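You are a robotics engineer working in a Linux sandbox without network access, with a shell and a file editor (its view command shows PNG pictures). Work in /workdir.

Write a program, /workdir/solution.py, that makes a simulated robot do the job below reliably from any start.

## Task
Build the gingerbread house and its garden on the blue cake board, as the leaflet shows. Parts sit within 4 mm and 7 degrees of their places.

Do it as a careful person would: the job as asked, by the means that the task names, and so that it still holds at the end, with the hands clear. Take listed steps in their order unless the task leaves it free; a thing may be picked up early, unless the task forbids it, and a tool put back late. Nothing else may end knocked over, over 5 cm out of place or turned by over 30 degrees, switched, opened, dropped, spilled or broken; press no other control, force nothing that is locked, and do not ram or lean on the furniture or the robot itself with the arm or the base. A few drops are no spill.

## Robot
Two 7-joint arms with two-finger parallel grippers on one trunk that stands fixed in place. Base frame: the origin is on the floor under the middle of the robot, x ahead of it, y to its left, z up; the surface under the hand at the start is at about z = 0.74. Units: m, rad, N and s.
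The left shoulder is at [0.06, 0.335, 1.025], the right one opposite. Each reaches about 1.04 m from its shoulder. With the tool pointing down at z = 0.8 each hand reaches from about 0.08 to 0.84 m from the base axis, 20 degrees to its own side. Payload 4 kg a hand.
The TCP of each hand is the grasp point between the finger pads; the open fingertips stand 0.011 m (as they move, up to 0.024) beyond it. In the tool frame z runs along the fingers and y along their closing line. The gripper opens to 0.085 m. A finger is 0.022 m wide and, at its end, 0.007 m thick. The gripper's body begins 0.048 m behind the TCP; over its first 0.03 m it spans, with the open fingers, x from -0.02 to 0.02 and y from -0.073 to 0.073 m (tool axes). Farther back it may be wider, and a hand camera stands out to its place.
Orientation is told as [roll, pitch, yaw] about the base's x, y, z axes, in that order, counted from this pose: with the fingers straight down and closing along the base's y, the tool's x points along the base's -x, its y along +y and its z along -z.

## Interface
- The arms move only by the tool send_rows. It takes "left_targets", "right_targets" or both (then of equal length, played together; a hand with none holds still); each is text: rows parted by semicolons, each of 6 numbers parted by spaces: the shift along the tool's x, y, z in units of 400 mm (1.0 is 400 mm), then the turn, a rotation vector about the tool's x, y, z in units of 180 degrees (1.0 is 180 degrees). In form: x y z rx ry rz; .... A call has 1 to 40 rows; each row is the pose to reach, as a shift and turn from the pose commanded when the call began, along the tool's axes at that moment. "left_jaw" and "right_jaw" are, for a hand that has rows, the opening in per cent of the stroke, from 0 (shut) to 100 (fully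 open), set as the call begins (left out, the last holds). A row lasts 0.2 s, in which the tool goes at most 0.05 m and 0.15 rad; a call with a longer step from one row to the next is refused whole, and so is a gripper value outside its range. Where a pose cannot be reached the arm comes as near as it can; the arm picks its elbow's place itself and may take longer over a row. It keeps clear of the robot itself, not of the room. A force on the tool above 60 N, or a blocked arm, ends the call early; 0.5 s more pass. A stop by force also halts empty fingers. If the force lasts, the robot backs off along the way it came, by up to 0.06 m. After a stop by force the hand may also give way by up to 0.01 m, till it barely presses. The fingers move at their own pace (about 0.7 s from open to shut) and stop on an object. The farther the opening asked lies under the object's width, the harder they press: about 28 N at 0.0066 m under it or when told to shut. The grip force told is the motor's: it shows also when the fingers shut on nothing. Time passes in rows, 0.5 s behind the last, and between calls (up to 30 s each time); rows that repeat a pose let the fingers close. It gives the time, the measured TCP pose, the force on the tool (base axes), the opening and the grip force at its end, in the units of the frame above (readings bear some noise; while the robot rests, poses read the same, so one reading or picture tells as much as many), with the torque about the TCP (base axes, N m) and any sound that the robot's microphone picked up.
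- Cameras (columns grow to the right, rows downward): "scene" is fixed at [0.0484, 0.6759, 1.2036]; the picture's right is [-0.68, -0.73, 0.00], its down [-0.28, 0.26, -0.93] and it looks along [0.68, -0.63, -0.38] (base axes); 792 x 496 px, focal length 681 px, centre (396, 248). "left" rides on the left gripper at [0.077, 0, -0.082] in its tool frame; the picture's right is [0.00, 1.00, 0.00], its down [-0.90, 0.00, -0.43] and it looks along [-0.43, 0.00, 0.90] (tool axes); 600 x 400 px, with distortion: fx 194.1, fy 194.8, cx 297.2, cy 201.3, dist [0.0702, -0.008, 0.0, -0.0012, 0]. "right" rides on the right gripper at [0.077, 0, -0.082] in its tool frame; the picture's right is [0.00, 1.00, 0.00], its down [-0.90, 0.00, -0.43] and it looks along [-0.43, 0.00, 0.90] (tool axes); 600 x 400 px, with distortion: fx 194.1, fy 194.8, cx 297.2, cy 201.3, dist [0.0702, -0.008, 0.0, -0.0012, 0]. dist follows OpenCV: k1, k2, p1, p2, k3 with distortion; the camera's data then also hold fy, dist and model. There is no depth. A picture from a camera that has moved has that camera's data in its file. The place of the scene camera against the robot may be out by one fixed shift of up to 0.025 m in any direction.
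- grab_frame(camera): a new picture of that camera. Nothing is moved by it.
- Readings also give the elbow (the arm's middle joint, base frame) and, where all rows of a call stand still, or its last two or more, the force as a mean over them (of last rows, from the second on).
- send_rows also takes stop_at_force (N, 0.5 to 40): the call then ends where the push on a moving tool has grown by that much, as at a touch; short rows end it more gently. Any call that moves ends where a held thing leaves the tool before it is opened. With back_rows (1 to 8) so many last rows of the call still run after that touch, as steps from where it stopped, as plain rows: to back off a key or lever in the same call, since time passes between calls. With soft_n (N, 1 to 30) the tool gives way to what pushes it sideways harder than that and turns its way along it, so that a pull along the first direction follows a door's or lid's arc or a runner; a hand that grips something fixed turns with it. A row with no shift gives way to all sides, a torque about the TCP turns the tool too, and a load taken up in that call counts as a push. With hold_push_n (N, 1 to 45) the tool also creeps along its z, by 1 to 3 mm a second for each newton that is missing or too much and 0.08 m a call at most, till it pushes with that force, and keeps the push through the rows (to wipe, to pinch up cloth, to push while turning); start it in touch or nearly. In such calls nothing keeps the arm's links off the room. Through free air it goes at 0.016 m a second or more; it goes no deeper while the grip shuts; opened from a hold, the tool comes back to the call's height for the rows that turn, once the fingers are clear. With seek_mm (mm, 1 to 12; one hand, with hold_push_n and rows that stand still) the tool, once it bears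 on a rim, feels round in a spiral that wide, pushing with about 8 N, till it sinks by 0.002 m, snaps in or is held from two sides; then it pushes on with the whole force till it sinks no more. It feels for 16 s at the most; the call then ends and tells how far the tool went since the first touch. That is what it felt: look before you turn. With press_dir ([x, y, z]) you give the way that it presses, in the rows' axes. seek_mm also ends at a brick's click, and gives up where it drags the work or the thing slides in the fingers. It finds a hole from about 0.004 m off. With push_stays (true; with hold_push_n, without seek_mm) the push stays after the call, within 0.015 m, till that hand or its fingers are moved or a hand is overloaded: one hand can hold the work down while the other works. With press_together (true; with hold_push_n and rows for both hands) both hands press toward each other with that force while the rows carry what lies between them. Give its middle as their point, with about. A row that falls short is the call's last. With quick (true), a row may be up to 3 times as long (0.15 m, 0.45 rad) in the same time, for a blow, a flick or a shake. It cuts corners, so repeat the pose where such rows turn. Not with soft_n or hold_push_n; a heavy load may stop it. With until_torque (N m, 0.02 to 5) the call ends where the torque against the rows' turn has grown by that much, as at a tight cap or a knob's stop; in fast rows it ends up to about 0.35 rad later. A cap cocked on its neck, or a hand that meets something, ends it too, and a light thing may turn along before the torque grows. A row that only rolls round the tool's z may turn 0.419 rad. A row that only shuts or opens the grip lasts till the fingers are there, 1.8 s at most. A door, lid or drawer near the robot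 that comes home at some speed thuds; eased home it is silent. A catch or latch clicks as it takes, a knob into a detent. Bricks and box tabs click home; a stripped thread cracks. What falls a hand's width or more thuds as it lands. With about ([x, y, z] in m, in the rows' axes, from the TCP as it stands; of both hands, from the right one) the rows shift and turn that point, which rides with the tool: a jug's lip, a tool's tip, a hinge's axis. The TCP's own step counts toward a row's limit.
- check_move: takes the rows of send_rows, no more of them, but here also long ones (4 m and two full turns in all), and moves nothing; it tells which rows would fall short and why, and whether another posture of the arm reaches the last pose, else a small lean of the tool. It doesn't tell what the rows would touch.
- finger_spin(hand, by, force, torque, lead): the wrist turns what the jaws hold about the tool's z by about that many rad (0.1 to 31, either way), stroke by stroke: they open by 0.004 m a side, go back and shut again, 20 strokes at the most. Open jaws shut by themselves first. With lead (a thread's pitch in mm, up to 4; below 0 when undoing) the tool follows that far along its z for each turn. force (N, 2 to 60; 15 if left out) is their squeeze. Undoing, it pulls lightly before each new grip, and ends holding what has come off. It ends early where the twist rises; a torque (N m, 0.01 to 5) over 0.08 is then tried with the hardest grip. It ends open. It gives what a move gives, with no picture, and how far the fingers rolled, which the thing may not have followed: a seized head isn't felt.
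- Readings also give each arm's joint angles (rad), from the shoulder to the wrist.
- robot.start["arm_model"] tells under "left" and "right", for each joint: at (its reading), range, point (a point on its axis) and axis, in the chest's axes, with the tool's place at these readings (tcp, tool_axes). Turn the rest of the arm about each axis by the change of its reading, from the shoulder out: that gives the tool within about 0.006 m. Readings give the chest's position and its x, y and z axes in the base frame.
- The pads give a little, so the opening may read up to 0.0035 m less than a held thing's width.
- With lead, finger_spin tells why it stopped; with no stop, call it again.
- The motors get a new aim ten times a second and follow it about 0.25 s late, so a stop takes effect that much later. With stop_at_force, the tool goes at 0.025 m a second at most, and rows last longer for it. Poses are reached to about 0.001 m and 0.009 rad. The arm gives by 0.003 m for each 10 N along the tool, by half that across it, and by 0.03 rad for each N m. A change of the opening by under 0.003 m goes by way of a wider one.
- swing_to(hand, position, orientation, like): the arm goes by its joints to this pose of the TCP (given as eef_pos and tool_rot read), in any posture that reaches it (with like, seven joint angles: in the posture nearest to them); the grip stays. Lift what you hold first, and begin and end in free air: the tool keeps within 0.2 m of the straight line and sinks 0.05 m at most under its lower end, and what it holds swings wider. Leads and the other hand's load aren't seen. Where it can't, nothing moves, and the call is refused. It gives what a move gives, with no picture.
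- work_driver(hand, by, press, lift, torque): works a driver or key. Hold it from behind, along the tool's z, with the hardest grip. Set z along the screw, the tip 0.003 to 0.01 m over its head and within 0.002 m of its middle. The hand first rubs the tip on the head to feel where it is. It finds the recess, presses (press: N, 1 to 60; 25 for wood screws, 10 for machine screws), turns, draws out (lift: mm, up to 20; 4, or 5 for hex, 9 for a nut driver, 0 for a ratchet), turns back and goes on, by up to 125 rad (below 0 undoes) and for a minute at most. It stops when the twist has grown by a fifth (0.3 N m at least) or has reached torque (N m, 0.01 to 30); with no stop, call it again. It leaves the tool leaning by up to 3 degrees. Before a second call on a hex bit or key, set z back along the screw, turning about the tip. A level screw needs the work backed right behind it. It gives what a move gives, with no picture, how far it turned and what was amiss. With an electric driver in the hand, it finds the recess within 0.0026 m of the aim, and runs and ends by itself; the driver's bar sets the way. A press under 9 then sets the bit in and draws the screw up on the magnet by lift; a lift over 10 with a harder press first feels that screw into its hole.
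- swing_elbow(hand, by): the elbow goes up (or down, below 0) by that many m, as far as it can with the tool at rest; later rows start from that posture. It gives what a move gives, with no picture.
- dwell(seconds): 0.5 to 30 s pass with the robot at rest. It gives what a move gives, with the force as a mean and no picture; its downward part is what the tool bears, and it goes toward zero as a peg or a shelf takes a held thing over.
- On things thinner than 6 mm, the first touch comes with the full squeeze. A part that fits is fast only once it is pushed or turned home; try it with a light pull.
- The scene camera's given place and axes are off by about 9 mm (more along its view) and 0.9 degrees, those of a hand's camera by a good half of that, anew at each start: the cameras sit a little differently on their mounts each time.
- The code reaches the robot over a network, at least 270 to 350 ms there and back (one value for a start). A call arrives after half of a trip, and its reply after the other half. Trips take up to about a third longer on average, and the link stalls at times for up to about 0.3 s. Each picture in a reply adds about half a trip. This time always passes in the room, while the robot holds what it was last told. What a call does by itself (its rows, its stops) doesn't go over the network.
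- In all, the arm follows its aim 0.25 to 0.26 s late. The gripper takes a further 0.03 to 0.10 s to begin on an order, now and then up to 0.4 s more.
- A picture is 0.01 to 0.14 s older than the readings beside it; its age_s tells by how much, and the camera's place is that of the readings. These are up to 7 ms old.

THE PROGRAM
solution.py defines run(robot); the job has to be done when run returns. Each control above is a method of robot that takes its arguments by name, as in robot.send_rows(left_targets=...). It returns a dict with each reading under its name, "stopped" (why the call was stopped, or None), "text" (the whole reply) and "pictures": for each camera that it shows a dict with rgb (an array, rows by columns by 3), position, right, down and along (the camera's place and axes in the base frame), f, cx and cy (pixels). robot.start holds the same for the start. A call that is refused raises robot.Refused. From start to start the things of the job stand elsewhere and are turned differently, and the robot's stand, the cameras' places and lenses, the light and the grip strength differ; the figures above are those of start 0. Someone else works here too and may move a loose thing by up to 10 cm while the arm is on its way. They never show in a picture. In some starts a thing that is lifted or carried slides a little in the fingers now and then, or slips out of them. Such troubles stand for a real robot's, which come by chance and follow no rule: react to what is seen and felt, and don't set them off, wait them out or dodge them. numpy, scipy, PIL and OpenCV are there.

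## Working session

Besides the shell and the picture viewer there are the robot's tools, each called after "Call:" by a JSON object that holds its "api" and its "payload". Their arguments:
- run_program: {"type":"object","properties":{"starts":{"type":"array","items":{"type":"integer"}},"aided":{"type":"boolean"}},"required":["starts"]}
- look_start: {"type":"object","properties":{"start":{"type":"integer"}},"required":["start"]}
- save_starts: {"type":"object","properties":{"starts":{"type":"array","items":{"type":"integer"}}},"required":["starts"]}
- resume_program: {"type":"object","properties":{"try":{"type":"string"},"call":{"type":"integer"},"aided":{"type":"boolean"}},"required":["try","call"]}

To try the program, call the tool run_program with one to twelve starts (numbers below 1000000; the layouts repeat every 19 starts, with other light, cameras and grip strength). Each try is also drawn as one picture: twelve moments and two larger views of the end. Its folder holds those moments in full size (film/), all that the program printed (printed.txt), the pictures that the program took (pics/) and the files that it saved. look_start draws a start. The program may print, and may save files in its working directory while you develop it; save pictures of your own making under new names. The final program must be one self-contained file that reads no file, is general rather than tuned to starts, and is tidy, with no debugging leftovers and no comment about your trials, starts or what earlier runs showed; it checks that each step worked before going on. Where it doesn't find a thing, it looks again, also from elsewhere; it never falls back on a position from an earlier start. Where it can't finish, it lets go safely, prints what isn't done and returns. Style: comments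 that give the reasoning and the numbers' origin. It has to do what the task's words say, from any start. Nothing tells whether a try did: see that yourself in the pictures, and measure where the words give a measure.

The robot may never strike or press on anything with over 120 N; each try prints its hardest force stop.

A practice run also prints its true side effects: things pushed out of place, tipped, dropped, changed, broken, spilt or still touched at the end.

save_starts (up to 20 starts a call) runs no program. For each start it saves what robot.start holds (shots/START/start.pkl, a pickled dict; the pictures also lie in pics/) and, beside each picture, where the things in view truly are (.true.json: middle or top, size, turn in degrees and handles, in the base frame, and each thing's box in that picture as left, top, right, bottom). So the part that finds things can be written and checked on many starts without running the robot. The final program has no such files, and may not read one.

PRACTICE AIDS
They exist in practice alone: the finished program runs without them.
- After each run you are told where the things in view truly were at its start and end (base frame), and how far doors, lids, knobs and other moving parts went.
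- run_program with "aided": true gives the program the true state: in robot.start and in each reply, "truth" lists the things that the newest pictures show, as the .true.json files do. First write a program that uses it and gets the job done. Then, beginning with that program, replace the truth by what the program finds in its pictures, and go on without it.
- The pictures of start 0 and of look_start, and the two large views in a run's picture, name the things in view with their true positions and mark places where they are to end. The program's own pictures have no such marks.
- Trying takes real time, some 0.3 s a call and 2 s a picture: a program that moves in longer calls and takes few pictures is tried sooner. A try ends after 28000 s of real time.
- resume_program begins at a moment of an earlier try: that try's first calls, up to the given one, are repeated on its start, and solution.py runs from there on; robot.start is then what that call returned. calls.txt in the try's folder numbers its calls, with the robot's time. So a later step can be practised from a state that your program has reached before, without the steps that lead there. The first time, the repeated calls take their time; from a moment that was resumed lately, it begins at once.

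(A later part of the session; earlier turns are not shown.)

```bash
cd /workdir; wc -l src/* exp/*; ls
```

```text
    30 src/00_head.py
    96 src/10_geometry.py
   319 src/20_shapes.py
   285 src/30_vision.py
   207 src/40_search.py
   268 src/50_arm.py
   176 src/60_grasps.py
   273 src/70_scene.py
   432 src/80_job.py
    47 exp/base.py
    14 exp/c1.py
    17 exp/c2.py
     9 exp/c3.py
    31 exp/c4.py
    19 exp/c5.py
    11 exp/c6.py
    19 exp/c7.py
    32 exp/cam.py
     4 exp/dall.sh
    89 exp/dev.py
    89 exp/dry.py
    19 exp/e1.py
    49 exp/e2.py
    30 exp/e3.py
    44 exp/e4.py
    31 exp/e5.py
     6 exp/ed.py
    20 exp/emu.py
    14 exp/far.py
    16 exp/fb2.py
     4 exp/fb3.py
    14 exp/fb4.py
    27 exp/fb5.py
    77 exp/fitboard.py
    12 exp/g1.py
     7 exp/g2.py
   105 exp/hooks.py
    12 exp/k1.py
     8 exp/kin.py
    26 exp/l1.py
    10 exp/l2.py
    21 exp/lay.py
     3 exp/lg.sh
    21 exp/m1.py
    40 exp/m2.py
     9 exp/mid.py
    10 exp/mont.py
    12 exp/o1.py
    26 exp/o2.py
    12 exp/o3.py
    14 exp/p1.py
     5 exp/q1.py
     7 exp/r1.py
    19 exp/s1.py
    14 exp/s10.py
    20 exp/s2.py
    16 exp/s3.py
     7 exp/s4.py
     9 exp/s5.py
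    12 exp/s6.py
     9 exp/s7.py
    14 exp/s8.py
    14 exp/s9.py
    14 exp/show.py
    21 exp/sw.py
    15 exp/t1.py
     6 exp/tr.py
    22 exp/why.py
  3390 total
build.py
exp
pics
runs
shots
solution.py
src
start0
tmp
```

```bash
cd /workdir; cat src/00_head.py src/10_geometry.py src/20_shapes.py
```

```text
"""Builds the gingerbread house and its garden on the blue cake board.

The program keeps a model of every thing on the table and fits these models to the hand cameras'
pictures. For each step of the leaflet it plans a grasp that serves both at the part and at its
place (or a handover where none does), measures the held part against the board with both
cameras, lowers it by touch, and looks whether it sits before and after letting go.

Lengths are in mm and poses are 4 x 4 matrices; only the class Arm speaks the robot's units.
"""
import itertools
from contextlib import suppress
from functools import cached_property, lru_cache

import cv2
import numpy as np
from numpy.linalg import inv, norm
from scipy import ndimage
from scipy.spatial.transform import Rotation

RANDOM = np.random.default_rng(0)
X, Y, Z = np.eye(3)


class Trouble(Exception):
    """A step did not work out. The message says what was seen or felt; the point, if any, where things have changed."""

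    def __init__(self, message, point=None):
        super().__init__(message)
        self.point = point


# ------------------------------------------------------------------------------------ geometry

def unit(v):
    return v / np.maximum(norm(v, axis=-1, keepdims=True), 1e-9)


def dot(a, b):
    return np.einsum('...i,...i->...', a, b)


def pose(axes=np.eye(3), place=(0, 0, 0)):
    """A pose, or a stack of poses where the axes or the places are stacked."""
    result = np.zeros(np.broadcast_shapes(np.shape(axes)[:-2], np.shape(place)[:-1]) + (4, 4))
    result[..., :3, :3], result[..., :3, 3], result[..., 3, 3] = axes, place, 1
    return result


def shift(by):
    return pose(place=by)


def turn(vector):
    """The pose that turns about the origin by a rotation vector."""
    return pose(Rotation.from_rotvec(vector).as_matrix())


def spin(degrees, axis=Z):
    return turn(np.multiply.outer(np.radians(degrees), axis))


def frame(z, x, place=(0, 0, 0)):
    """The pose with this z axis and its x axis as near to x as can be."""
    z = unit(np.asarray(z, float))
    y = unit(np.cross(z, x))
    return pose(np.stack(np.broadcast_arrays(np.cross(y, z), y, z), -1), place)


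def carried(by, points):
    """Points (n, 3) moved by a pose, or by each pose of a stack."""
    return points @ np.swapaxes(by[..., :3, :3], -1, -2) + by[..., None, :3, 3]


def twist(step):
    """A pose as six numbers: its shift and its rotation vector."""
    return np.concatenate([step[..., :3, 3], Rotation.from_matrix(step[..., :3, :3]).as_rotvec()], -1)


def untwist(numbers):
    return shift(numbers[..., :3]) @ turn(numbers[..., 3:])


def ramp(value, zero, one):
    """Rises evenly from 0 to 1 between the two values."""
    return np.clip((value - zero) / (one - zero), 0, 1)


def spread(low, high, step):
    """The middles of equal cells, about a step wide, from low to high."""
    count = max(1, round(abs(high - low) / step))
    return low + (high - low) * (np.arange(count) + .5) / count


def along(line, step):
    """Points about a step apart on a polyline: places, directions and the length each stands for."""
    line = np.asarray(line, float)
    rows = []
    for a, b in zip(line, line[1:]):
        parts = spread(0, 1, step / norm(b - a))
        rows += [(a + t * (b - a), unit(b - a), norm(b - a) / len(parts)) for t in parts]
    return [np.array(column) for column in zip(*rows)]


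def arc(centre, radius, first=0, last=360, count=13):
    angles = np.radians(np.linspace(first, last, count))
    return [tuple(p) for p in centre + radius * np.c_[np.cos(angles), np.sin(angles)]]


def mirrored(half):
    """The whole of a symmetric line, from its right half."""
    return list(half) + [(-x, z) for x, z in half[::-1] if x]


def directions(count):
    """Unit vectors spread evenly over the sphere (a golden-angle spiral)."""
    z, angle = spread(-1, 1, 2 / count), 2.399963 * np.arange(count)
    return np.c_[np.sqrt(1 - z * z) * np.cos(angle), np.sqrt(1 - z * z) * np.sin(angle), z]


def table_of(rows, *names):
    """Stacks groups of rows into named columns; a group gives an array or one value per column."""
    columns = [[np.broadcast_to(value, (len(group[0]),) + ((3,) if name.endswith('3') else ()))
                for name, value in zip(names, group)] for group in rows]
    return {name.rstrip('3'): np.concatenate([group[k] for group in columns])
            for k, name in enumerate(names)}


# -------------------------------------------------------------------------------------- shapes

# What a surface looks like. ICING is a thin bright line; PLAIN is never looked for.
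BISCUIT, GREEN, RED, BLUE, WOOD, WHITE, ICING, PLAIN = range(8)
SHARP, ROUND, LINE = range(3)
NONE = np.zeros(3)


class Prism:
    """An outline (anticlockwise, in the two other axes) drawn out along an axis."""

    def __init__(self, outline, axis, low, high, face=PLAIN, side=None):
        self.outline, self.axis, self.ends = np.array(outline, float), axis, (low, high)
        self.face, self.side = face, face if side is None else side
        self.box = np.array([self.lift(self.outline.min(0), low), self.lift(self.outline.max(0), high)])

    def lift(self, flat, level=0.):
        return np.insert(np.asarray(flat, float), self.axis, level, axis=-1)

    def flat_distance(self, flat):
        """Distance of points in the outline's plane from the outline, below 0 inside."""
        edge = np.roll(self.outline, -1, 0) - self.outline
        away = flat[..., None, :] - self.outline
        foot = np.clip(dot(away, edge) / dot(edge, edge), 0, 1)
        distance = norm(away - foot[..., None] * edge, axis=-1).min(-1)
        crosses = (away[..., 1] < 0) != (away[..., 1] < edge[:, 1])
        left = (edge[:, 0] * away[..., 1] - edge[:, 1] * away[..., 0]) * edge[:, 1] > 0
        return np.where((crosses & left).sum(-1) % 2, -distance, distance)

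    def distance(self, grid):
        flat = np.stack(np.meshgrid(*[g for k, g in enumerate(grid) if k != self.axis], indexing='ij'), -1)
        across = np.expand_dims(self.flat_distance(flat), self.axis)
        level = np.ix_(*grid)[self.axis]
        beyond = np.maximum(self.ends[0] - level, level - self.ends[1])
        return np.where((across > 0) & (beyond > 0), np.hypot(across, beyond), np.maximum(across, beyond))

    def rim(self, step):
        flat, tangent, length = along([*self.outline, self.outline[0]], step)
        return flat, self.lift(tangent), self.lift(tangent[:, ::-1] * (1, -1)), length

    def patches(self, step):
        low, high = self.outline.min(0), self.outline.max(0)
        grid = np.array(list(itertools.product(*[spread(a, b, step) for a, b in zip(low, high)])))
        inner = grid[self.flat_distance(grid) < 0]
        for level, sign in zip(self.ends, (-1, 1)):
            yield self.lift(inner, level), self.lift((0, 0), sign), np.prod(high - low) / len(grid), self.face
        flat, _, outward, length = self.rim(step)
        levels = spread(*self.ends, step)
        for level in levels:
            yield self.lift(flat, level), outward, length * np.ptp(self.ends) / len(levels), self.side

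    def corners(self, step):
        flat = np.vstack([self.outline, self.rim(step)[0]])
        return np.vstack([self.lift(flat, level) for level in self.ends])

    def edges(self, step):
        flat, tangent, outward, _ = self.rim(step)
        for level, sign in zip(self.ends, (-1, 1)):
            at, normal = self.lift(flat, level), self.lift((0, 0), sign)
            if self.face == GREEN:      # the green coat ends 1.3 mm inside the biscuit's edge
                yield at - 1.3 * outward, tangent, normal, outward, 0, SHARP, GREEN, PLAIN
            yield at, tangent, normal, outward, 0, SHARP, PLAIN if self.face == GREEN else self.face, self.side
        after = unit(np.roll(self.outline, -1, 0) - self.outline)[:, ::-1] * (1, -1)
        before = np.roll(after, 1, 0)
        convex = before[:, 0] * after[:, 1] > before[:, 1] * after[:, 0]
        for level in spread(*self.ends, step):
            yield (self.lift(self.outline[convex], level), self.lift((0, 0), 1), self.lift(before[convex]),
                   self.lift(after[convex]), 0, SHARP, self.side, self.side)


def block(x, y, z, look=PLAIN):
    return Prism([(x[0], y[0]), (x[1], y[0]), (x[1], y[1]), (x[0], y[1])], 2, *z, look)


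def peg(x, y, radius, z, look=PLAIN):
    return Prism(arc((x, y), radius)[:-1], 2, *z, look)


class Rod:
    """All within a radius of a line piece; with both ends alike it is a ball."""

    def __init__(self, a, b, radius, look=PLAIN):
        self.a, self.b, self.radius, self.face = np.array(a, float), np.array(b, float), radius, look
        self.way, self.length = unit(self.b - self.a), norm(self.b - self.a)
        self.box = np.array([np.minimum(a, b) - radius, np.maximum(a, b) + radius])

    def distance(self, grid):
        away = np.stack(np.meshgrid(*grid, indexing='ij'), -1) - self.a
        return norm(away - np.clip(away @ self.way, 0, self.length)[..., None] * self.way, axis=-1) - self.radius

    def patches(self, step):
        count = max(12, round(4 * np.pi * (self.radius / step) ** 2))
        out = directions(count)
        centres = np.where((out @ self.way > 0)[:, None], self.b, self.a)
        yield centres + self.radius * out, out, 4 * np.pi * self.radius ** 2 / count, self.face
        if self.length:
            angles = spread(0, 360, min(60, np.degrees(step / self.radius)))
            out = (frame(self.way, self.way[::-1] + (1, 2, 3)) @ spin(angles))[:, :3, 0]
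            for centre, _, length in zip(*along([self.a, self.b], step)):
                yield centre + self.radius * out, out, length * 2 * np.pi * self.radius / len(out), self.face

    def corners(self, step):
        return np.vstack([group[0] for group in self.patches(step)])

    def edges(self, step):
        """A round thing's outline lies a radius beside its axis, square to the line of sight."""
        ways = directions(round(2 * np.pi * self.radius / step) + 2)
        for end, outward in ((self.a, -self.way), (self.b, self.way)):
            yield np.tile(end, (len(ways), 1)), ways, outward, NONE, self.radius, ROUND, self.face, self.face
        for side in (-1, 1) if self.length else ():
            yield along([self.a, self.b], step)[0], side * self.way, NONE, NONE, self.radius, ROUND, self.face, self.face


class Shape:
    """Solids and icing lines, with what is needed to see, avoid and grasp them."""

    def __init__(self, name, solids, icing=(), alike=(np.eye(4),), step=3, cell=1, far=15):
        self.name, self.solids, self.icing, self.alike = name, solids, icing, np.array(alike)
        self.step, self.cell, self.far = step, cell, far    # of edge points; of the distance grid; how far that reaches
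        boxes = np.array([solid.box for solid in solids])
        self.box = np.array([boxes[:, 0].min(0), boxes[:, 1].max(0)])
        self.middle, self.radius = self.box.mean(0), norm(self.box[1] - self.box[0]) / 2
        self.keys = self.corners = np.array(list(itertools.product(*self.box.T)))   # a pose's error is told at the keys

    @cached_property
    def field(self):
        grid = [np.arange(low - self.far, high + self.far + self.cell, self.cell) for low, high in self.box.T]
        field = np.full([len(g) for g in grid], self.far, np.float16)
        for solid in self.solids:
            near = tuple(slice(*np.searchsorted(g, (low - self.far, high + self.far)))
                         for g, (low, high) in zip(grid, solid.box.T))
            field[near] = np.minimum(field[near], solid.distance([g[n] for g, n in zip(grid, near)]))
        return field

    def distance(self, points):
        """Distance of points (in the shape's frame) from its surface, below 0 inside."""
        index = ((points - self.box[0] + self.far) / self.cell + .5).astype(int)
        return self.field.take(np.ravel_multi_index(np.moveaxis(index, -1, 0), self.field.shape, 'clip')).astype(float)

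    def blocks(self, eye, points):
        """Which lines from the eye to the points pass through the shape."""
        rays = points - eye + 1e-9
        lengths = norm(rays, axis=1)
        near, far = (self.box[0] - eye) / rays, (self.box[1] - eye) / rays
        enter = np.maximum(np.minimum(near, far).max(1), 40 / lengths)      # from outside the camera's case
        leave = np.minimum(np.maximum(near, far).min(1), 1 - 1.5 / lengths)
        counts = np.maximum(np.ceil((leave - enter) * lengths / (2 * self.cell)), 0).astype(int)
        ray = np.repeat(np.arange(len(points)), counts)
        share = (np.arange(len(ray)) - (np.cumsum(counts) - counts)[ray] + .5) / counts[ray]
        tried = eye + rays[ray] * (enter[ray] + share * (leave - enter)[ray])[:, None]
        return np.bincount(ray[self.distance(tried) < -.6 * self.cell], minlength=len(points)) > 0

    def lines(self, step):
        """Icing on the first solid's faces: places, tangents, normals and lengths."""
        plate = self.solids[0]
        for line, sides in self.icing:
            flat, tangent, length = along(line, step)
            for sign in sides:
                yield plate.lift(flat, plate.ends[sign > 0] + sign * .5), plate.lift(tangent), sign * Y, length

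    @cached_property
    def edges(self):
        rows = [group for solid in self.solids if solid.face != PLAIN for group in solid.edges(self.step)]
        rows += [(at, tangent, normal, NONE, 0, LINE, ICING, ICING) for at, tangent, normal, _ in self.lines(self.step)]
        return table_of(rows, 'at3', 'tangent3', 'first3', 'second3', 'radius', 'kind', 'look', 'other')

    @lru_cache(None)
    def patches(self, step, icing=True):
        """Bits of the outer surface, with their normals, areas and looks."""
        rows = [group for solid in self.solids for group in solid.patches(step)]
        # Icing counts as 4 mm wide, twice what it is, since it tells the plates apart.
        rows += [(at, normal, 4 * length, ICING) for at, _, normal, length in self.lines(step) if icing]
        found = table_of(rows, 'at3', 'normal3', 'area', 'look')
        outer = self.distance(found['at'] + 1.5 * self.cell * found['normal']) > .3
        return {name: column[outer] for name, column in found.items()}

    @lru_cache(None)
    def sample(self, count):
        """So many patches that have a look, each standing for the same area: places, normals, looks, that area."""
        patches = self.patches(self.step)
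        area = np.cumsum(patches['area'] * (patches['look'] != PLAIN))
        taken = np.searchsorted(area, (np.arange(count) + RANDOM.random(count)) / count * area[-1])
        return *(patches[name][taken].astype(np.float32) for name in ('at', 'normal')), patches['look'][taken], area[-1] / count

    @cached_property
    def skin(self):
        """Points on the surface, too close together for a 7 mm plate to pass between them."""
        return np.vstack([self.patches(6)['at']] + [s.corners(6) for s in self.solids if isinstance(s, Prism)])

    def apart(self, a, b):
        """How far two poses of the shape differ, at the worst point; poses that look alike count as one."""
        return norm(carried(a @ self.alike, self.keys) - carried(b, self.keys), axis=-1).max(-1).min()


# The kit, measured in calibrated close pictures. A plate is 7 mm thick along its y, its foot's
# middle is the origin and z is up. Slots are 9 mm wide.

def plate(name, half, icing=(), face=BISCUIT):
    lines = [(line, (-1, 1)) for line in icing]
    return Shape(name, [Prism(mirrored(half), 1, -3.5, 3.5, face, BISCUIT)], lines, spin([0, 180]))


def gable(name, doorway, icing):
    half = doorway + [(31.5, 2), (31.5, 28), (40.5, 28), (40.5, 2), (42.5, 0), (52, 0), (52, 29), (63, 43.8),
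                      (58.6, 48), (54.3, 43.7), (0, 98)]
    return plate(name, half, icing + [mirrored([(28.5, 60), (0, 88.5)])])


def picket(x):
    return [(x + 6.7, 20.5), (x + 6.7, 28), (x, 36), (x - 6.7, 28), (x - 6.7, 20.5)]


def zigzag(x, side):
    return [(x + 3 * (-1) ** k, side * (16 + 7 * k)) for k in range(7)]


WALL = plate('wall', [(60, 0), (60, 56), (48.5, 56), (46.5, 54), (46.5, 28), (37.5, 28), (37.5, 54), (35.5, 56)],
             [[(s * x, 15.5), (s * x, 37.5)] for s in (-1, 1) for x in (7, 17, 27)]
             + [[(s * 7, z), (s * 27, z)] for s in (-1, 1) for z in (15.5, 26.5, 37.5)])
DOOR = gable('door gable', [(0, 40), (8.5, 36), (12, 28), (12, 0), (29.5, 0)],
             [mirrored([(16.3, 1), (16.3, 28), (11.5, 39), (0, 43.5)]), arc((0, 62), 8.3)])
WINDOW = gable('window gable', [(29.5, 0)], [arc((0, 39.5), 14), [(-14, 39.5), (14, 39.5)], [(0, 25.5), (0, 53.5)]])
TIERS = [(28, 0), (28, 3), (17, 25), (23.5, 25), (12.5, 46), (18.5, 46)]
FORKED = plate('forked tree half', TIERS + [(10, 64), (6.5, 64), (4.5, 62), (4.5, 32)], face=GREEN)
POINTED = plate('pointed tree half', [(4.5, 32), (4.5, 2), (6.5, 0)] + TIERS + [(8.5, 67), (13, 67), (0, 94)], face=GREEN)
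FENCE = plate('fence', [(40, 0)] + picket(33.3)[1:] + picket(11.1),
              [[(-37, 13.7), (37, 13.7)]] + [[(x, 9.5), (x, 29)] for x in (-33.3, -11.1, 11.1, 33.3)])
GATE = plate('gate', [(20, 0), (20, 34), (11, 41.5), (0, 45)])
ROOF = Shape('roof panel', [Prism(mirrored([(37.5, -62), (37.5, 62)]), 1, -3.5, 3.5, BISCUIT),
                            Rod((0, 4.5, 0), (0, 12.5, 0), 8, RED)],
             [(zigzag(x, side), (1,)) for x in range(-30, 31, 15) for side in (-1, 1)], spin([0, 180], Y))
CHIMNEY = Shape('chimney', [Prism(mirrored([(0, 15), (15, 0), (18.5, 0), (19, 7.5), (11, 16), (11, 42)]), 1, -12, 12, BISCUIT),
                            block((-12, 12), (-13, 13), (42, 46), WHITE)], alike=spin([0, 180]))
LOLLIPOP = Shape('lollipop', [Rod((0, 0, 52), (0, 0, 52), 12, RED), Rod((0, 0, 3), (0, 0, 42), 3, WHITE)],
                 alike=spin(np.arange(0, 360, 15)), step=2)
LOLLIPOP.keys = np.array([(0, 0, 0), (0, 0, 52.)])
PARTS = [WALL, DOOR, WINDOW, ROOF, CHIMNEY, FORKED, POINTED, LOLLIPOP, GATE, FENCE]


def cake_board():
    """The board: origin in the middle of its top, x along its length, the fence on the side of -y."""
    outline = sum((arc((133.2 * i, 83.3 * j), 14, a, a + 90, 4)
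                   for i, j, a in ((1, 1, 0), (-1, 1, 90), (-1, -1, 180), (1, -1, 270))), [])
    solids = [Prism(outline, 2, -12, 0, BLUE, PLAIN)]

    def channel(x, y, way, spans, stop):
        """Two rows of icing beads 6.8 mm to either side of a plate's place, and a stop at each end."""
        middle, across = np.array((x, y, 3.9)), np.cross(Z, way)
        for side in (-1, 1):
            for span in spans:
                solids.append(Rod(*(middle + side * 6.8 * across + np.outer(span, way)), 2.5, WHITE))
            solids.append(Rod(*(middle + side * stop * way + np.outer((-3, 3), across)), 2.5, WHITE))

    channel(0, -80, X, [(-16, 16)], 23.3)
    for side in (-1, 1):
        channel(36 * side, 25, Y, [(-30, 30)], 63.3)
        channel(90 * side, -80, X, [(-36, 36)], 43.3)
        channel(108 * side, 30, X, [(-26.2, -12), (12, 26.2)], 31.3)
        solids.append(peg(80 * side, -35, 7.7, (0, 13.2), WHITE))
    return Shape('cake board', solids, step=6)


BOARD = cake_board()
# For a first fit: only the edges of the blue that no row of beads runs beside.
BARE_BOARD = Shape('cake board', BOARD.solids[:1], step=6)
BARE_BOARD.edges = {name: column[BARE_BOARD.edges['at'][:, 1] > -60] for name, column in BARE_BOARD.edges.items()}


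def rails(x, y):
    """The two strips of wood between which plates stand in a rack."""
    return [block(x, sorted((y + 4.3 * side, y + 9.3 * side)), (0, 8)) for side in (-1, 1)]


# The two racks, with the origin on their tops, and where the kit's standing parts come in them.
RACK = Shape('rack', [block((-177.5, 72.5), (-29.5, 229.5), (-8, 0), WOOD)]
             + [strip for y in (0, 65, 130, 195) for strip in rails((-174, 70), y)], step=8)
TRAY = Shape('tray', [block((-36.5, 213.5), (-34.5, 273.5), (-8, 0), WOOD), *rails((-32, 32), 0), *rails((-33, 211), 70)]
             + [block((-33, 211), (y - 4, y + 4), (0, 10)) for y in (168, 241)]
             + [peg(x, 0, 9, (0, 18)) for x in (120, 180)], step=8)
PACKED = {RACK: [(shape, shift((x, 65 * row, 0)))
                 for x, column in ((0, (WALL, WALL, DOOR, WINDOW)), (-135, (FORKED, FORKED, POINTED, POINTED)))
                 for row, shape in enumerate(column)],
          TRAY: [(GATE, shift((0, 0, 0))), (FENCE, shift((26, 70, 0))), (FENCE, shift((150, 70, 0)))]}
BASES = [BOARD, BARE_BOARD, RACK, TRAY]


# The hand behind its fingers, in the tool frame: its body, the wrist and the cameras.
PALM = Shape('hand', [block((-20, 20), (-36, 36), (-95, -52)), peg(0, 0, 40, (-150, -92)), peg(0, 0, 47, (-350, -150)),
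                      block((-58, -30), (-20, 20), (-120, -78)), block((35, 87), (-45, 45), (-162, -138)),
                      Prism([(30, -130), (82, -124), (100, -90), (70, -80), (58, -106), (30, -112)], 1, -22, 22)])


def gripper(width):
    """The hand in the tool frame at about this opening."""
    return linkage(4 * max(round(width / 4), 0))


@lru_cache(12)
def linkage(width):
    """Each finger hangs on a four-bar linkage with 57.5 mm links."""
    a = width / 2
    tip = fingertip(width)
    elbow = np.array([57 + 5 * a / 42.5, -65 - 24 * a / 42.5])
    links = [(8, -78), (31, -92), elbow + (3, -7), elbow + (8, 0), (a + 32, tip - 48), (a + 16, tip - 38),
             (a + 3, tip - 38), (a + 1, tip - 46)]
    profiles = [([(a, tip - 38), (a + 7.5, tip - 38), (a + 7.5, tip), (a, tip)], 11),
                ([(a + 7.5, tip - 38), (a + 16, tip - 38), (a + 13, tip - 7), (a + 7.5, tip - 5)], 8), (links, 20)]
    solids = [Prism((np.array(outline) * (side, 1))[::side], 0, -half, half)
              for outline, half in profiles for side in (-1, 1)]
    hand = Shape('hand', solids + PALM.solids, cell=2, far=30)
    hand.skin = hand.skin[(hand.skin[:, 2] > -100) | (np.arange(len(hand.skin)) % 3 == 0)]      # the wrist is smooth
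    return hand


def fingertip(width):
    """How far the fingers reach beyond the TCP: 11 mm when open, 24 mm when shut."""
    return np.sqrt(57.5 ** 2 - (width / 2 - 5.7) ** 2) - 33.1
```

```bash
cd /workdir; cat src/50_arm.py
```

```text
# ---------------------------------------------------------------------------------------- arms

UPPER, FORE, WRIST = 420.8, 314.3, 309.5    # shoulder to elbow to wrist to TCP, from the arm model
REACH = 724                                 # farthest wrist, 11 mm short of the straight arm
MARGINS = np.array([12, 24, 30])            # wanted on the way: to things, to the other hand, between the links
SCATTER = .55                               # each move ends so far from the commanded place, at random
DOWN = np.diag([-1., 1., -1.])              # the tool's axes at roll, pitch and yaw 0


def gap(shape, poses, things, table=-np.inf, every=1):
    """For each pose, the shape's least distance from the table and the things (pairs of shape and pose)."""
    skin = shape.skin[::every].astype(np.float32)
    points = np.ascontiguousarray(carried(poses.astype(np.float32), skin).reshape(-1, 3).T)
    least = np.minimum(30, points[2] - table)
    corners = carried(np.reshape([at for _, at in things], (-1, 4, 4)),
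                      np.reshape([other.corners for other, _ in things], (-1, 8, 3))).astype(np.float32)
    far = np.array([other.far for other, _ in things], np.float32)[:, None]
    lows, highs = corners.min(1) - far, corners.max(1) + far
    for k in np.flatnonzero(((lows < points.max(1, initial=-1e4)) & (highs > points.min(1, initial=1e4))).all(1)):
        near = np.flatnonzero(((points > lows[k, :, None]) & (points < highs[k, :, None])).all(0))
        if len(near):
            other, at = things[k]
            least[near] = np.minimum(least[near], other.distance((points[:, near].T - at[:3, 3]) @ at[:3, :3]))
    return least.reshape(len(poses), len(skin)).min(1).astype(float)


def sweep(a, b, step, swing, rounds=0):
    """Poses in a straight line from a (left out) to b: the tool leans the shortest way and rolls about its z."""
    across = np.cross(a[:3, 2], b[:3, 2])
    lean = unit(across) * np.arctan2(norm(across), a[:3, 2] @ b[:3, 2])
    rest = inv(turn(lean) @ a) @ b
    roll = np.arctan2(rest[1, 0], rest[0, 0]) + 2 * np.pi * rounds
    way = b[:3, 3] - a[:3, 3]
    count = int(max(norm(way) / step, (norm(lean) + abs(roll)) / swing)) + 1
    shares = np.linspace(0, 1, count + 1)[1:, None]
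    return shift(a[:3, 3] + shares * way) @ turn(shares * lean) @ pose(a[:3, :3]) @ turn(shares * roll * Z)


class Arm:
    """One arm with its gripper and camera, and what it holds."""

    def __init__(self, robot, name):
        self.robot, self.name, self.side = robot, name, 1 if name == 'left' else -1
        self.shoulder = 1000 * np.array(robot.start['chest position']) + (60, 335 * self.side, 0)
        self.lens, self.whites = robot.start['pictures'][name], []
        self.mount = Body(None, MOUNT, spreads((6, 6, 9), .012))
        self.held, self.other, self.bias = None, None, NONE
        self.slack, self.unsure = NONE, SCATTER ** 2    # from the tool to the commanded place, and its variance
        self.read(robot.start)

    def read(self, reply):
        axes = Rotation.from_euler('xyz', reply[self.name + '_tool_rot']).as_matrix() @ DOWN
        self.tool = pose(axes, 1000 * np.array(reply[self.name + '_eef_pos']) + self.bias)
        self.width = 1000 * reply[self.name + '_width']
        self.joints = np.array(reply[self.name + '_joint angles'])
        self.elbow = 1000 * np.array(reply[self.name + '_elbow'])

    def picture(self):
        shot = self.robot.grab_frame(camera=self.name)['pictures'][self.name]
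        tool = pose(np.c_[shot['right'], shot['down'], shot['along']], 1000 * np.array(shot['position'])) @ inv(MOUNT)
        # The camera's pose is told more finely than the tool's, whose reading is up to 1 mm beside it.
        self.bias, self.tool = self.bias + tool[:3, 3] - self.tool[:3, 3], tool
        self.whites.append(white_of(shot['rgb']))
        return self.view(tool, shot['rgb'])

    def view(self, tool, rgb=None):
        arms = self, self.other
        return View(self, dict(zip(arms, (tool, self.other.tool))), {arm: arm.width for arm in arms}, rgb)

    # What the arm can reach. All plans are made for the posture with the elbow at its highest.

    def bones(self, tools):
        """Elbow and wrist for tool poses."""
        wrist = tools[..., :3, 3] - WRIST * tools[..., :3, 2]
        line, length = unit(wrist - self.shoulder), norm(wrist - self.shoulder, axis=-1, keepdims=True)
        ahead = np.minimum((UPPER ** 2 - FORE ** 2 + length ** 2) / (2 * length), UPPER)
        return self.shoulder + ahead * line + np.sqrt(UPPER ** 2 - ahead ** 2) * unit(Z - line[..., 2:] * line), wrist

    def posture(self, tools):
        """For tool poses: the wrist's distance from the shoulder and the angles of the last three joints.

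        The distance counts as infinite near the trunk, and where the upper arm stands so nearly
        upright that the shoulder might turn over.
        """
        elbow, wrist = self.bones(tools)
        x, y, z = np.moveaxis(tools[..., :3, :3], -1, 0)
        fore, left = unit(wrist - elbow), unit(np.cross(Z, wrist - self.shoulder))
        hinge = np.cross(z, fore)
        sound = (wrist[..., 0] > 170) & (dot(elbow - self.shoulder, np.cross(left, Z)) > 85)
        return (np.where(sound, norm(wrist - self.shoulder, axis=-1), np.inf),
                self.side * np.arctan2(dot(z, left), dot(z, np.cross(left, fore))),
                np.arccos(np.clip(dot(z, fore), -1, 1)), self.side * np.arctan2(dot(hinge, x), dot(hinge, y)))

    def strain(self, tools):
        """How awkward tool poses are: about 1 near a joint's end or at a lean of 45 degrees, infinite out of reach."""
        length, twirl, bend, roll = self.posture(tools)
        lean = np.arccos(np.clip(-tools[..., 2, 2], -1, 1))
        able = (length > 280) & (length < REACH) & (abs(twirl) < 2.4) & (bend > .22) & (bend < 1.92) & (abs(roll) < 2.85)
        return np.where(able & (lean < 1.5), (lean / .8) ** 2 + .7 * ramp(length, 690, REACH) + ramp(length, 360, 280)
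                        + ramp(bend, .45, .22) + .5 * ramp(abs(roll), 2.5, 2.85), np.inf)

    def spine(self, tools, elbow=None):
        """Middles of balls, 50 mm in radius, that cover the forearm and the wrist; the last two lie in the hand."""
        highest, wrist = (point[..., None, :] for point in self.bones(tools))
        elbow = highest if elbow is None else elbow
        return np.concatenate([elbow + np.linspace(0, .8, 5)[:, None] * (wrist - elbow),
                               carried(tools, np.outer((-WRIST, -250, -190, -120, -50), Z))], -2)

    def room(self, tools, things, table, every=1, others=None):
        """For each tool pose, the three distances that MARGINS names; the other tool may be at other poses than now."""
        other = self.other
        spines = other.spine(other.tool[None], other.elbow) if others is None else other.spine(others)
        apart = norm(self.spine(tools)[:, :, None, None] - spines, axis=-1) - 100
        apart[:, -2:, :, -2:] = np.inf
        loads = [other.load(at) for at in ([other.tool] if others is None else others)]
        things, hands = things + [pair for load in loads for pair in load[1:]], [load[0] for load in loads]
        return np.c_[np.min([gap(*pair, things, table, every) for pair in self.load(tools)], 0),
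                     np.min([gap(*pair, hands, every=every) for pair in self.load(tools)], 0), apart.min((1, 2, 3))]

    def load(self, tools):
        """The hand and what it holds, as pairs of shape and pose."""
        return [(gripper(self.width), tools)] + ([(self.held.shape, tools @ self.held.pose)] if self.held else [])

    def route(self, goal, things, table):
        """A free way to the goal as lists of row poses, one for each leg; None if none is found."""
        start = self.tool
        ends = np.array([start, goal])
        rooms = self.room(ends, things, table)
        if rooms[1].min() < 0:
            return None

        def free(leg, every):
            """Next to a tight start or goal the margins are as small as they are there."""
            away = norm(leg[:, None, :3, 3] - ends[:, :3, 3], axis=-1)
            margins = np.minimum(MARGINS, (rooms - 2 + .15 * np.maximum(away - 20, 0)[..., None]).min(1))
            return np.all(self.room(leg, things, table, every) >= margins)

        def raised(at, level):
            return self.within(shift((level - at[2, 3]) * Z) @ at)

        def corners():
            top = max(start[2, 3], goal[2, 3])
            if not self.held:
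                yield start, goal
            for level in top + np.array([0, 40, 90, 160]):
                yield start, raised(start, level), raised(goal, level), goal
            for _ in range(20):
                level = top + RANDOM.uniform(0, 120)
                # From under the other arm the way out is backward and to the arm's own side.
                a, b = (shift(RANDOM.uniform((0, 0, 0), (150, 200, 60)) @ (-at[:3, 2], self.side * Y, Z)) @ at for at in ends)
                yield start, self.within(a), self.within(b), goal
                place = (start + goal)[:3, 3] / 2 + RANDOM.uniform((-150, -150, 0), (50, 150, 150))
                via = raised(frame(-Z + RANDOM.normal(0, .3, 3), RANDOM.normal(size=3), place), max(level, place[2]))
                yield start, raised(start, level), via, raised(goal, level), goal

        # A nearly straight wrist may turn over, so a way with more bend in it is looked for first.
        for least, stops in ((least, stops) for least in (min(.4, *self.posture(ends)[2] - .05), .17) for stops in corners()):
            legs, roll = [], self.joints[6]
            for a, b in zip(stops, stops[1:]):
                # The last joint cannot go all the way round, so of the two ways to roll only one is open.
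                for rounds in (0, 1, -1):
                    leg = self.within(sweep(a, b, 17, .065, rounds))
                    length, twirl, bend, rolls = self.posture(leg)
                    rolls = np.unwrap(np.r_[roll, rolls])[1:]
                    if abs(rolls[-1]) < np.pi:
                        break
                roll = rolls[-1]
                sound = (length > 265) & (length < np.inf) & (abs(twirl) < 2.7) & (bend > least) & (bend < 1.97)
                if not np.all(sound | (norm(leg[:, :3, 3] - start[:3, 3], axis=1) < 30) & (self.strain(start) == np.inf)):
                    break
                legs.append(leg)
            else:
                # What is carried may slide down in the fingers, so it passes over things with 15 mm to spare.
                tried = legs + [shift(-15 * Z) @ leg[2:-2] for leg in legs[1:-1] if self.held and len(leg) > 4]
                if all(free(leg, every) for every in (7, 1) for leg in tried):
                    return [leg[(len(leg) - 1) % 2::2] for leg in legs]
        return None

    def within(self, tools):
        """The poses, drawn toward the shoulder where they are out of reach."""
        line = self.bones(tools)[1] - self.shoulder
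        return shift(-unit(line) * np.maximum(norm(line, axis=-1, keepdims=True) - REACH - 3, 0)) @ tools

    # Moving. Rows count from the commanded pose, which the robot does not tell.

    @property
    def aim(self):
        return shift(self.slack) @ self.tool

    def rows(self, poses):
        numbers = twist(inv(self.aim) @ np.array(poses)) / np.repeat((400, np.pi), 3)
        return {self.name + '_targets': ';'.join(' '.join(f'{n:.6f}' for n in row) for row in numbers)}

    def send(self, poses, **options):
        """Moves through the poses; returns whether a force stopped it. A Kalman filter keeps track of the commanded place."""
        way = norm((poses[-1] - self.aim)[:3, 3])
        unsure = self.unsure + (way / 150) ** 2 + .01
        stopped = self.call('send_rows', **self.rows(poses), **options)
        miss = (poses[-1] - self.tool)[:3, 3]
        if not stopped and norm(miss) < 4:
            kept = SCATTER ** 2 / (SCATTER ** 2 + unsure) if way > .01 else 1
            self.slack, self.unsure = kept * miss, kept * unsure
        return stopped

    def call(self, control, **arguments):
        """Runs a control of the robot; returns whether a force stopped it."""
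        try:
            reply = getattr(self.robot, control)(**arguments)
        except self.robot.Refused as refusal:
            raise Trouble(f'the {self.name} arm refused a move: {refusal}')
        self.read(reply)
        self.other.read(reply)
        self.slack, self.unsure = NONE, SCATTER ** 2
        for arm in (self, self.other):
            if arm.held and (arm.width < 3 or 'left the tool' in (reply['stopped'] or '')):
                raise Trouble(f'the {arm.held.shape.name} has slipped in the {arm.name} hand', arm.held.middle())
        return reply['stopped'] is not None

    def lift_elbow(self):
        """Left to itself the elbow wanders aside as the tool rolls; a nearly straight wrist bears little of that."""
        highest, wrist = self.bones(self.tool)
        circle = norm(np.cross(highest - self.shoulder, unit(wrist - self.shoulder)))
        if norm(self.elbow - highest) > min(.35, self.posture(self.tool)[2] / 3) * circle + 10:
            self.call('swing_elbow', hand=self.name, by=np.clip((highest[2] - self.elbow[2]) / 1000, .005, .4))

    def travel(self, legs):
        """Follows a route, a few rows at a time; returns False where it finds that it cannot go on.

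        The arm lags and cuts corners, so it lingers at each.
        """
        poses = np.array([at for leg in legs for at in (*leg, leg[-1])][:-1])
        loads = np.cumsum(np.where(self.posture(poses)[2] < .7, 1 / 5, 1 / 11))
        for part in np.split(poses, np.searchsorted(loads, np.linspace(0, loads[-1], int(loads[-1]) + 2)[1:-1])):
            self.lift_elbow()
            if self.robot.check_move(**self.rows(part)).get(self.name + ' hand would fall short', '').startswith('row'):
                return False
            if self.send(part) or norm((self.tool - part[-1])[:3, 3]) > 10:
                raise Trouble(f'the {self.name} arm was held up on its way')
        self.lift_elbow()
        return True

    def wound(self):
        """Whether the shoulder or the wrist has turned over, so that the plans no longer hold."""
        return self.joints[1] < 0 or abs(self.joints[2]) > 1.5 or self.joints[5] < -.1

    def swing(self, home):
        """Rises to the height of a pose in free air and swings there by the joints, into the usual posture."""
        self.line(self.within(shift(max(home[2, 3] - self.tool[2, 3], 0) * Z) @ self.tool))
        angles = Rotation.from_matrix(home[:3, :3] @ DOWN).as_euler('xyz')
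        self.call('swing_to', hand=self.name, position=(home[:3, 3] / 1000).tolist(), orientation=angles.tolist(),
                  like=[-.3, .35, 0, 1.5, 0, 1.3, float(self.posture(home)[3])])

    def line(self, goal, step=15, **options):
        """Goes straight to the goal, so many mm a row; returns whether a force stopped it."""
        poses = sweep(self.aim, goal, step, .1)
        return any(self.send(part, **options) for part in np.array_split(poses, -(-len(poses) // 40)))

    def settle(self, goal):
        """Each further move tells more of the commanded place, and may end nearer the goal."""
        for _ in range(3):
            error = twist(inv(self.tool) @ goal)
            if norm(error[:3]) + 100 * norm(error[3:]) > 1 and self.line(goal, 8):
                raise Trouble(f'the {self.name} hand met something')

    def jaws(self, width):
        if not width or abs(width - self.width) > 1.5:
            self.send([self.aim], **{self.name + '_jaw': min(width / .85, 100)})
```

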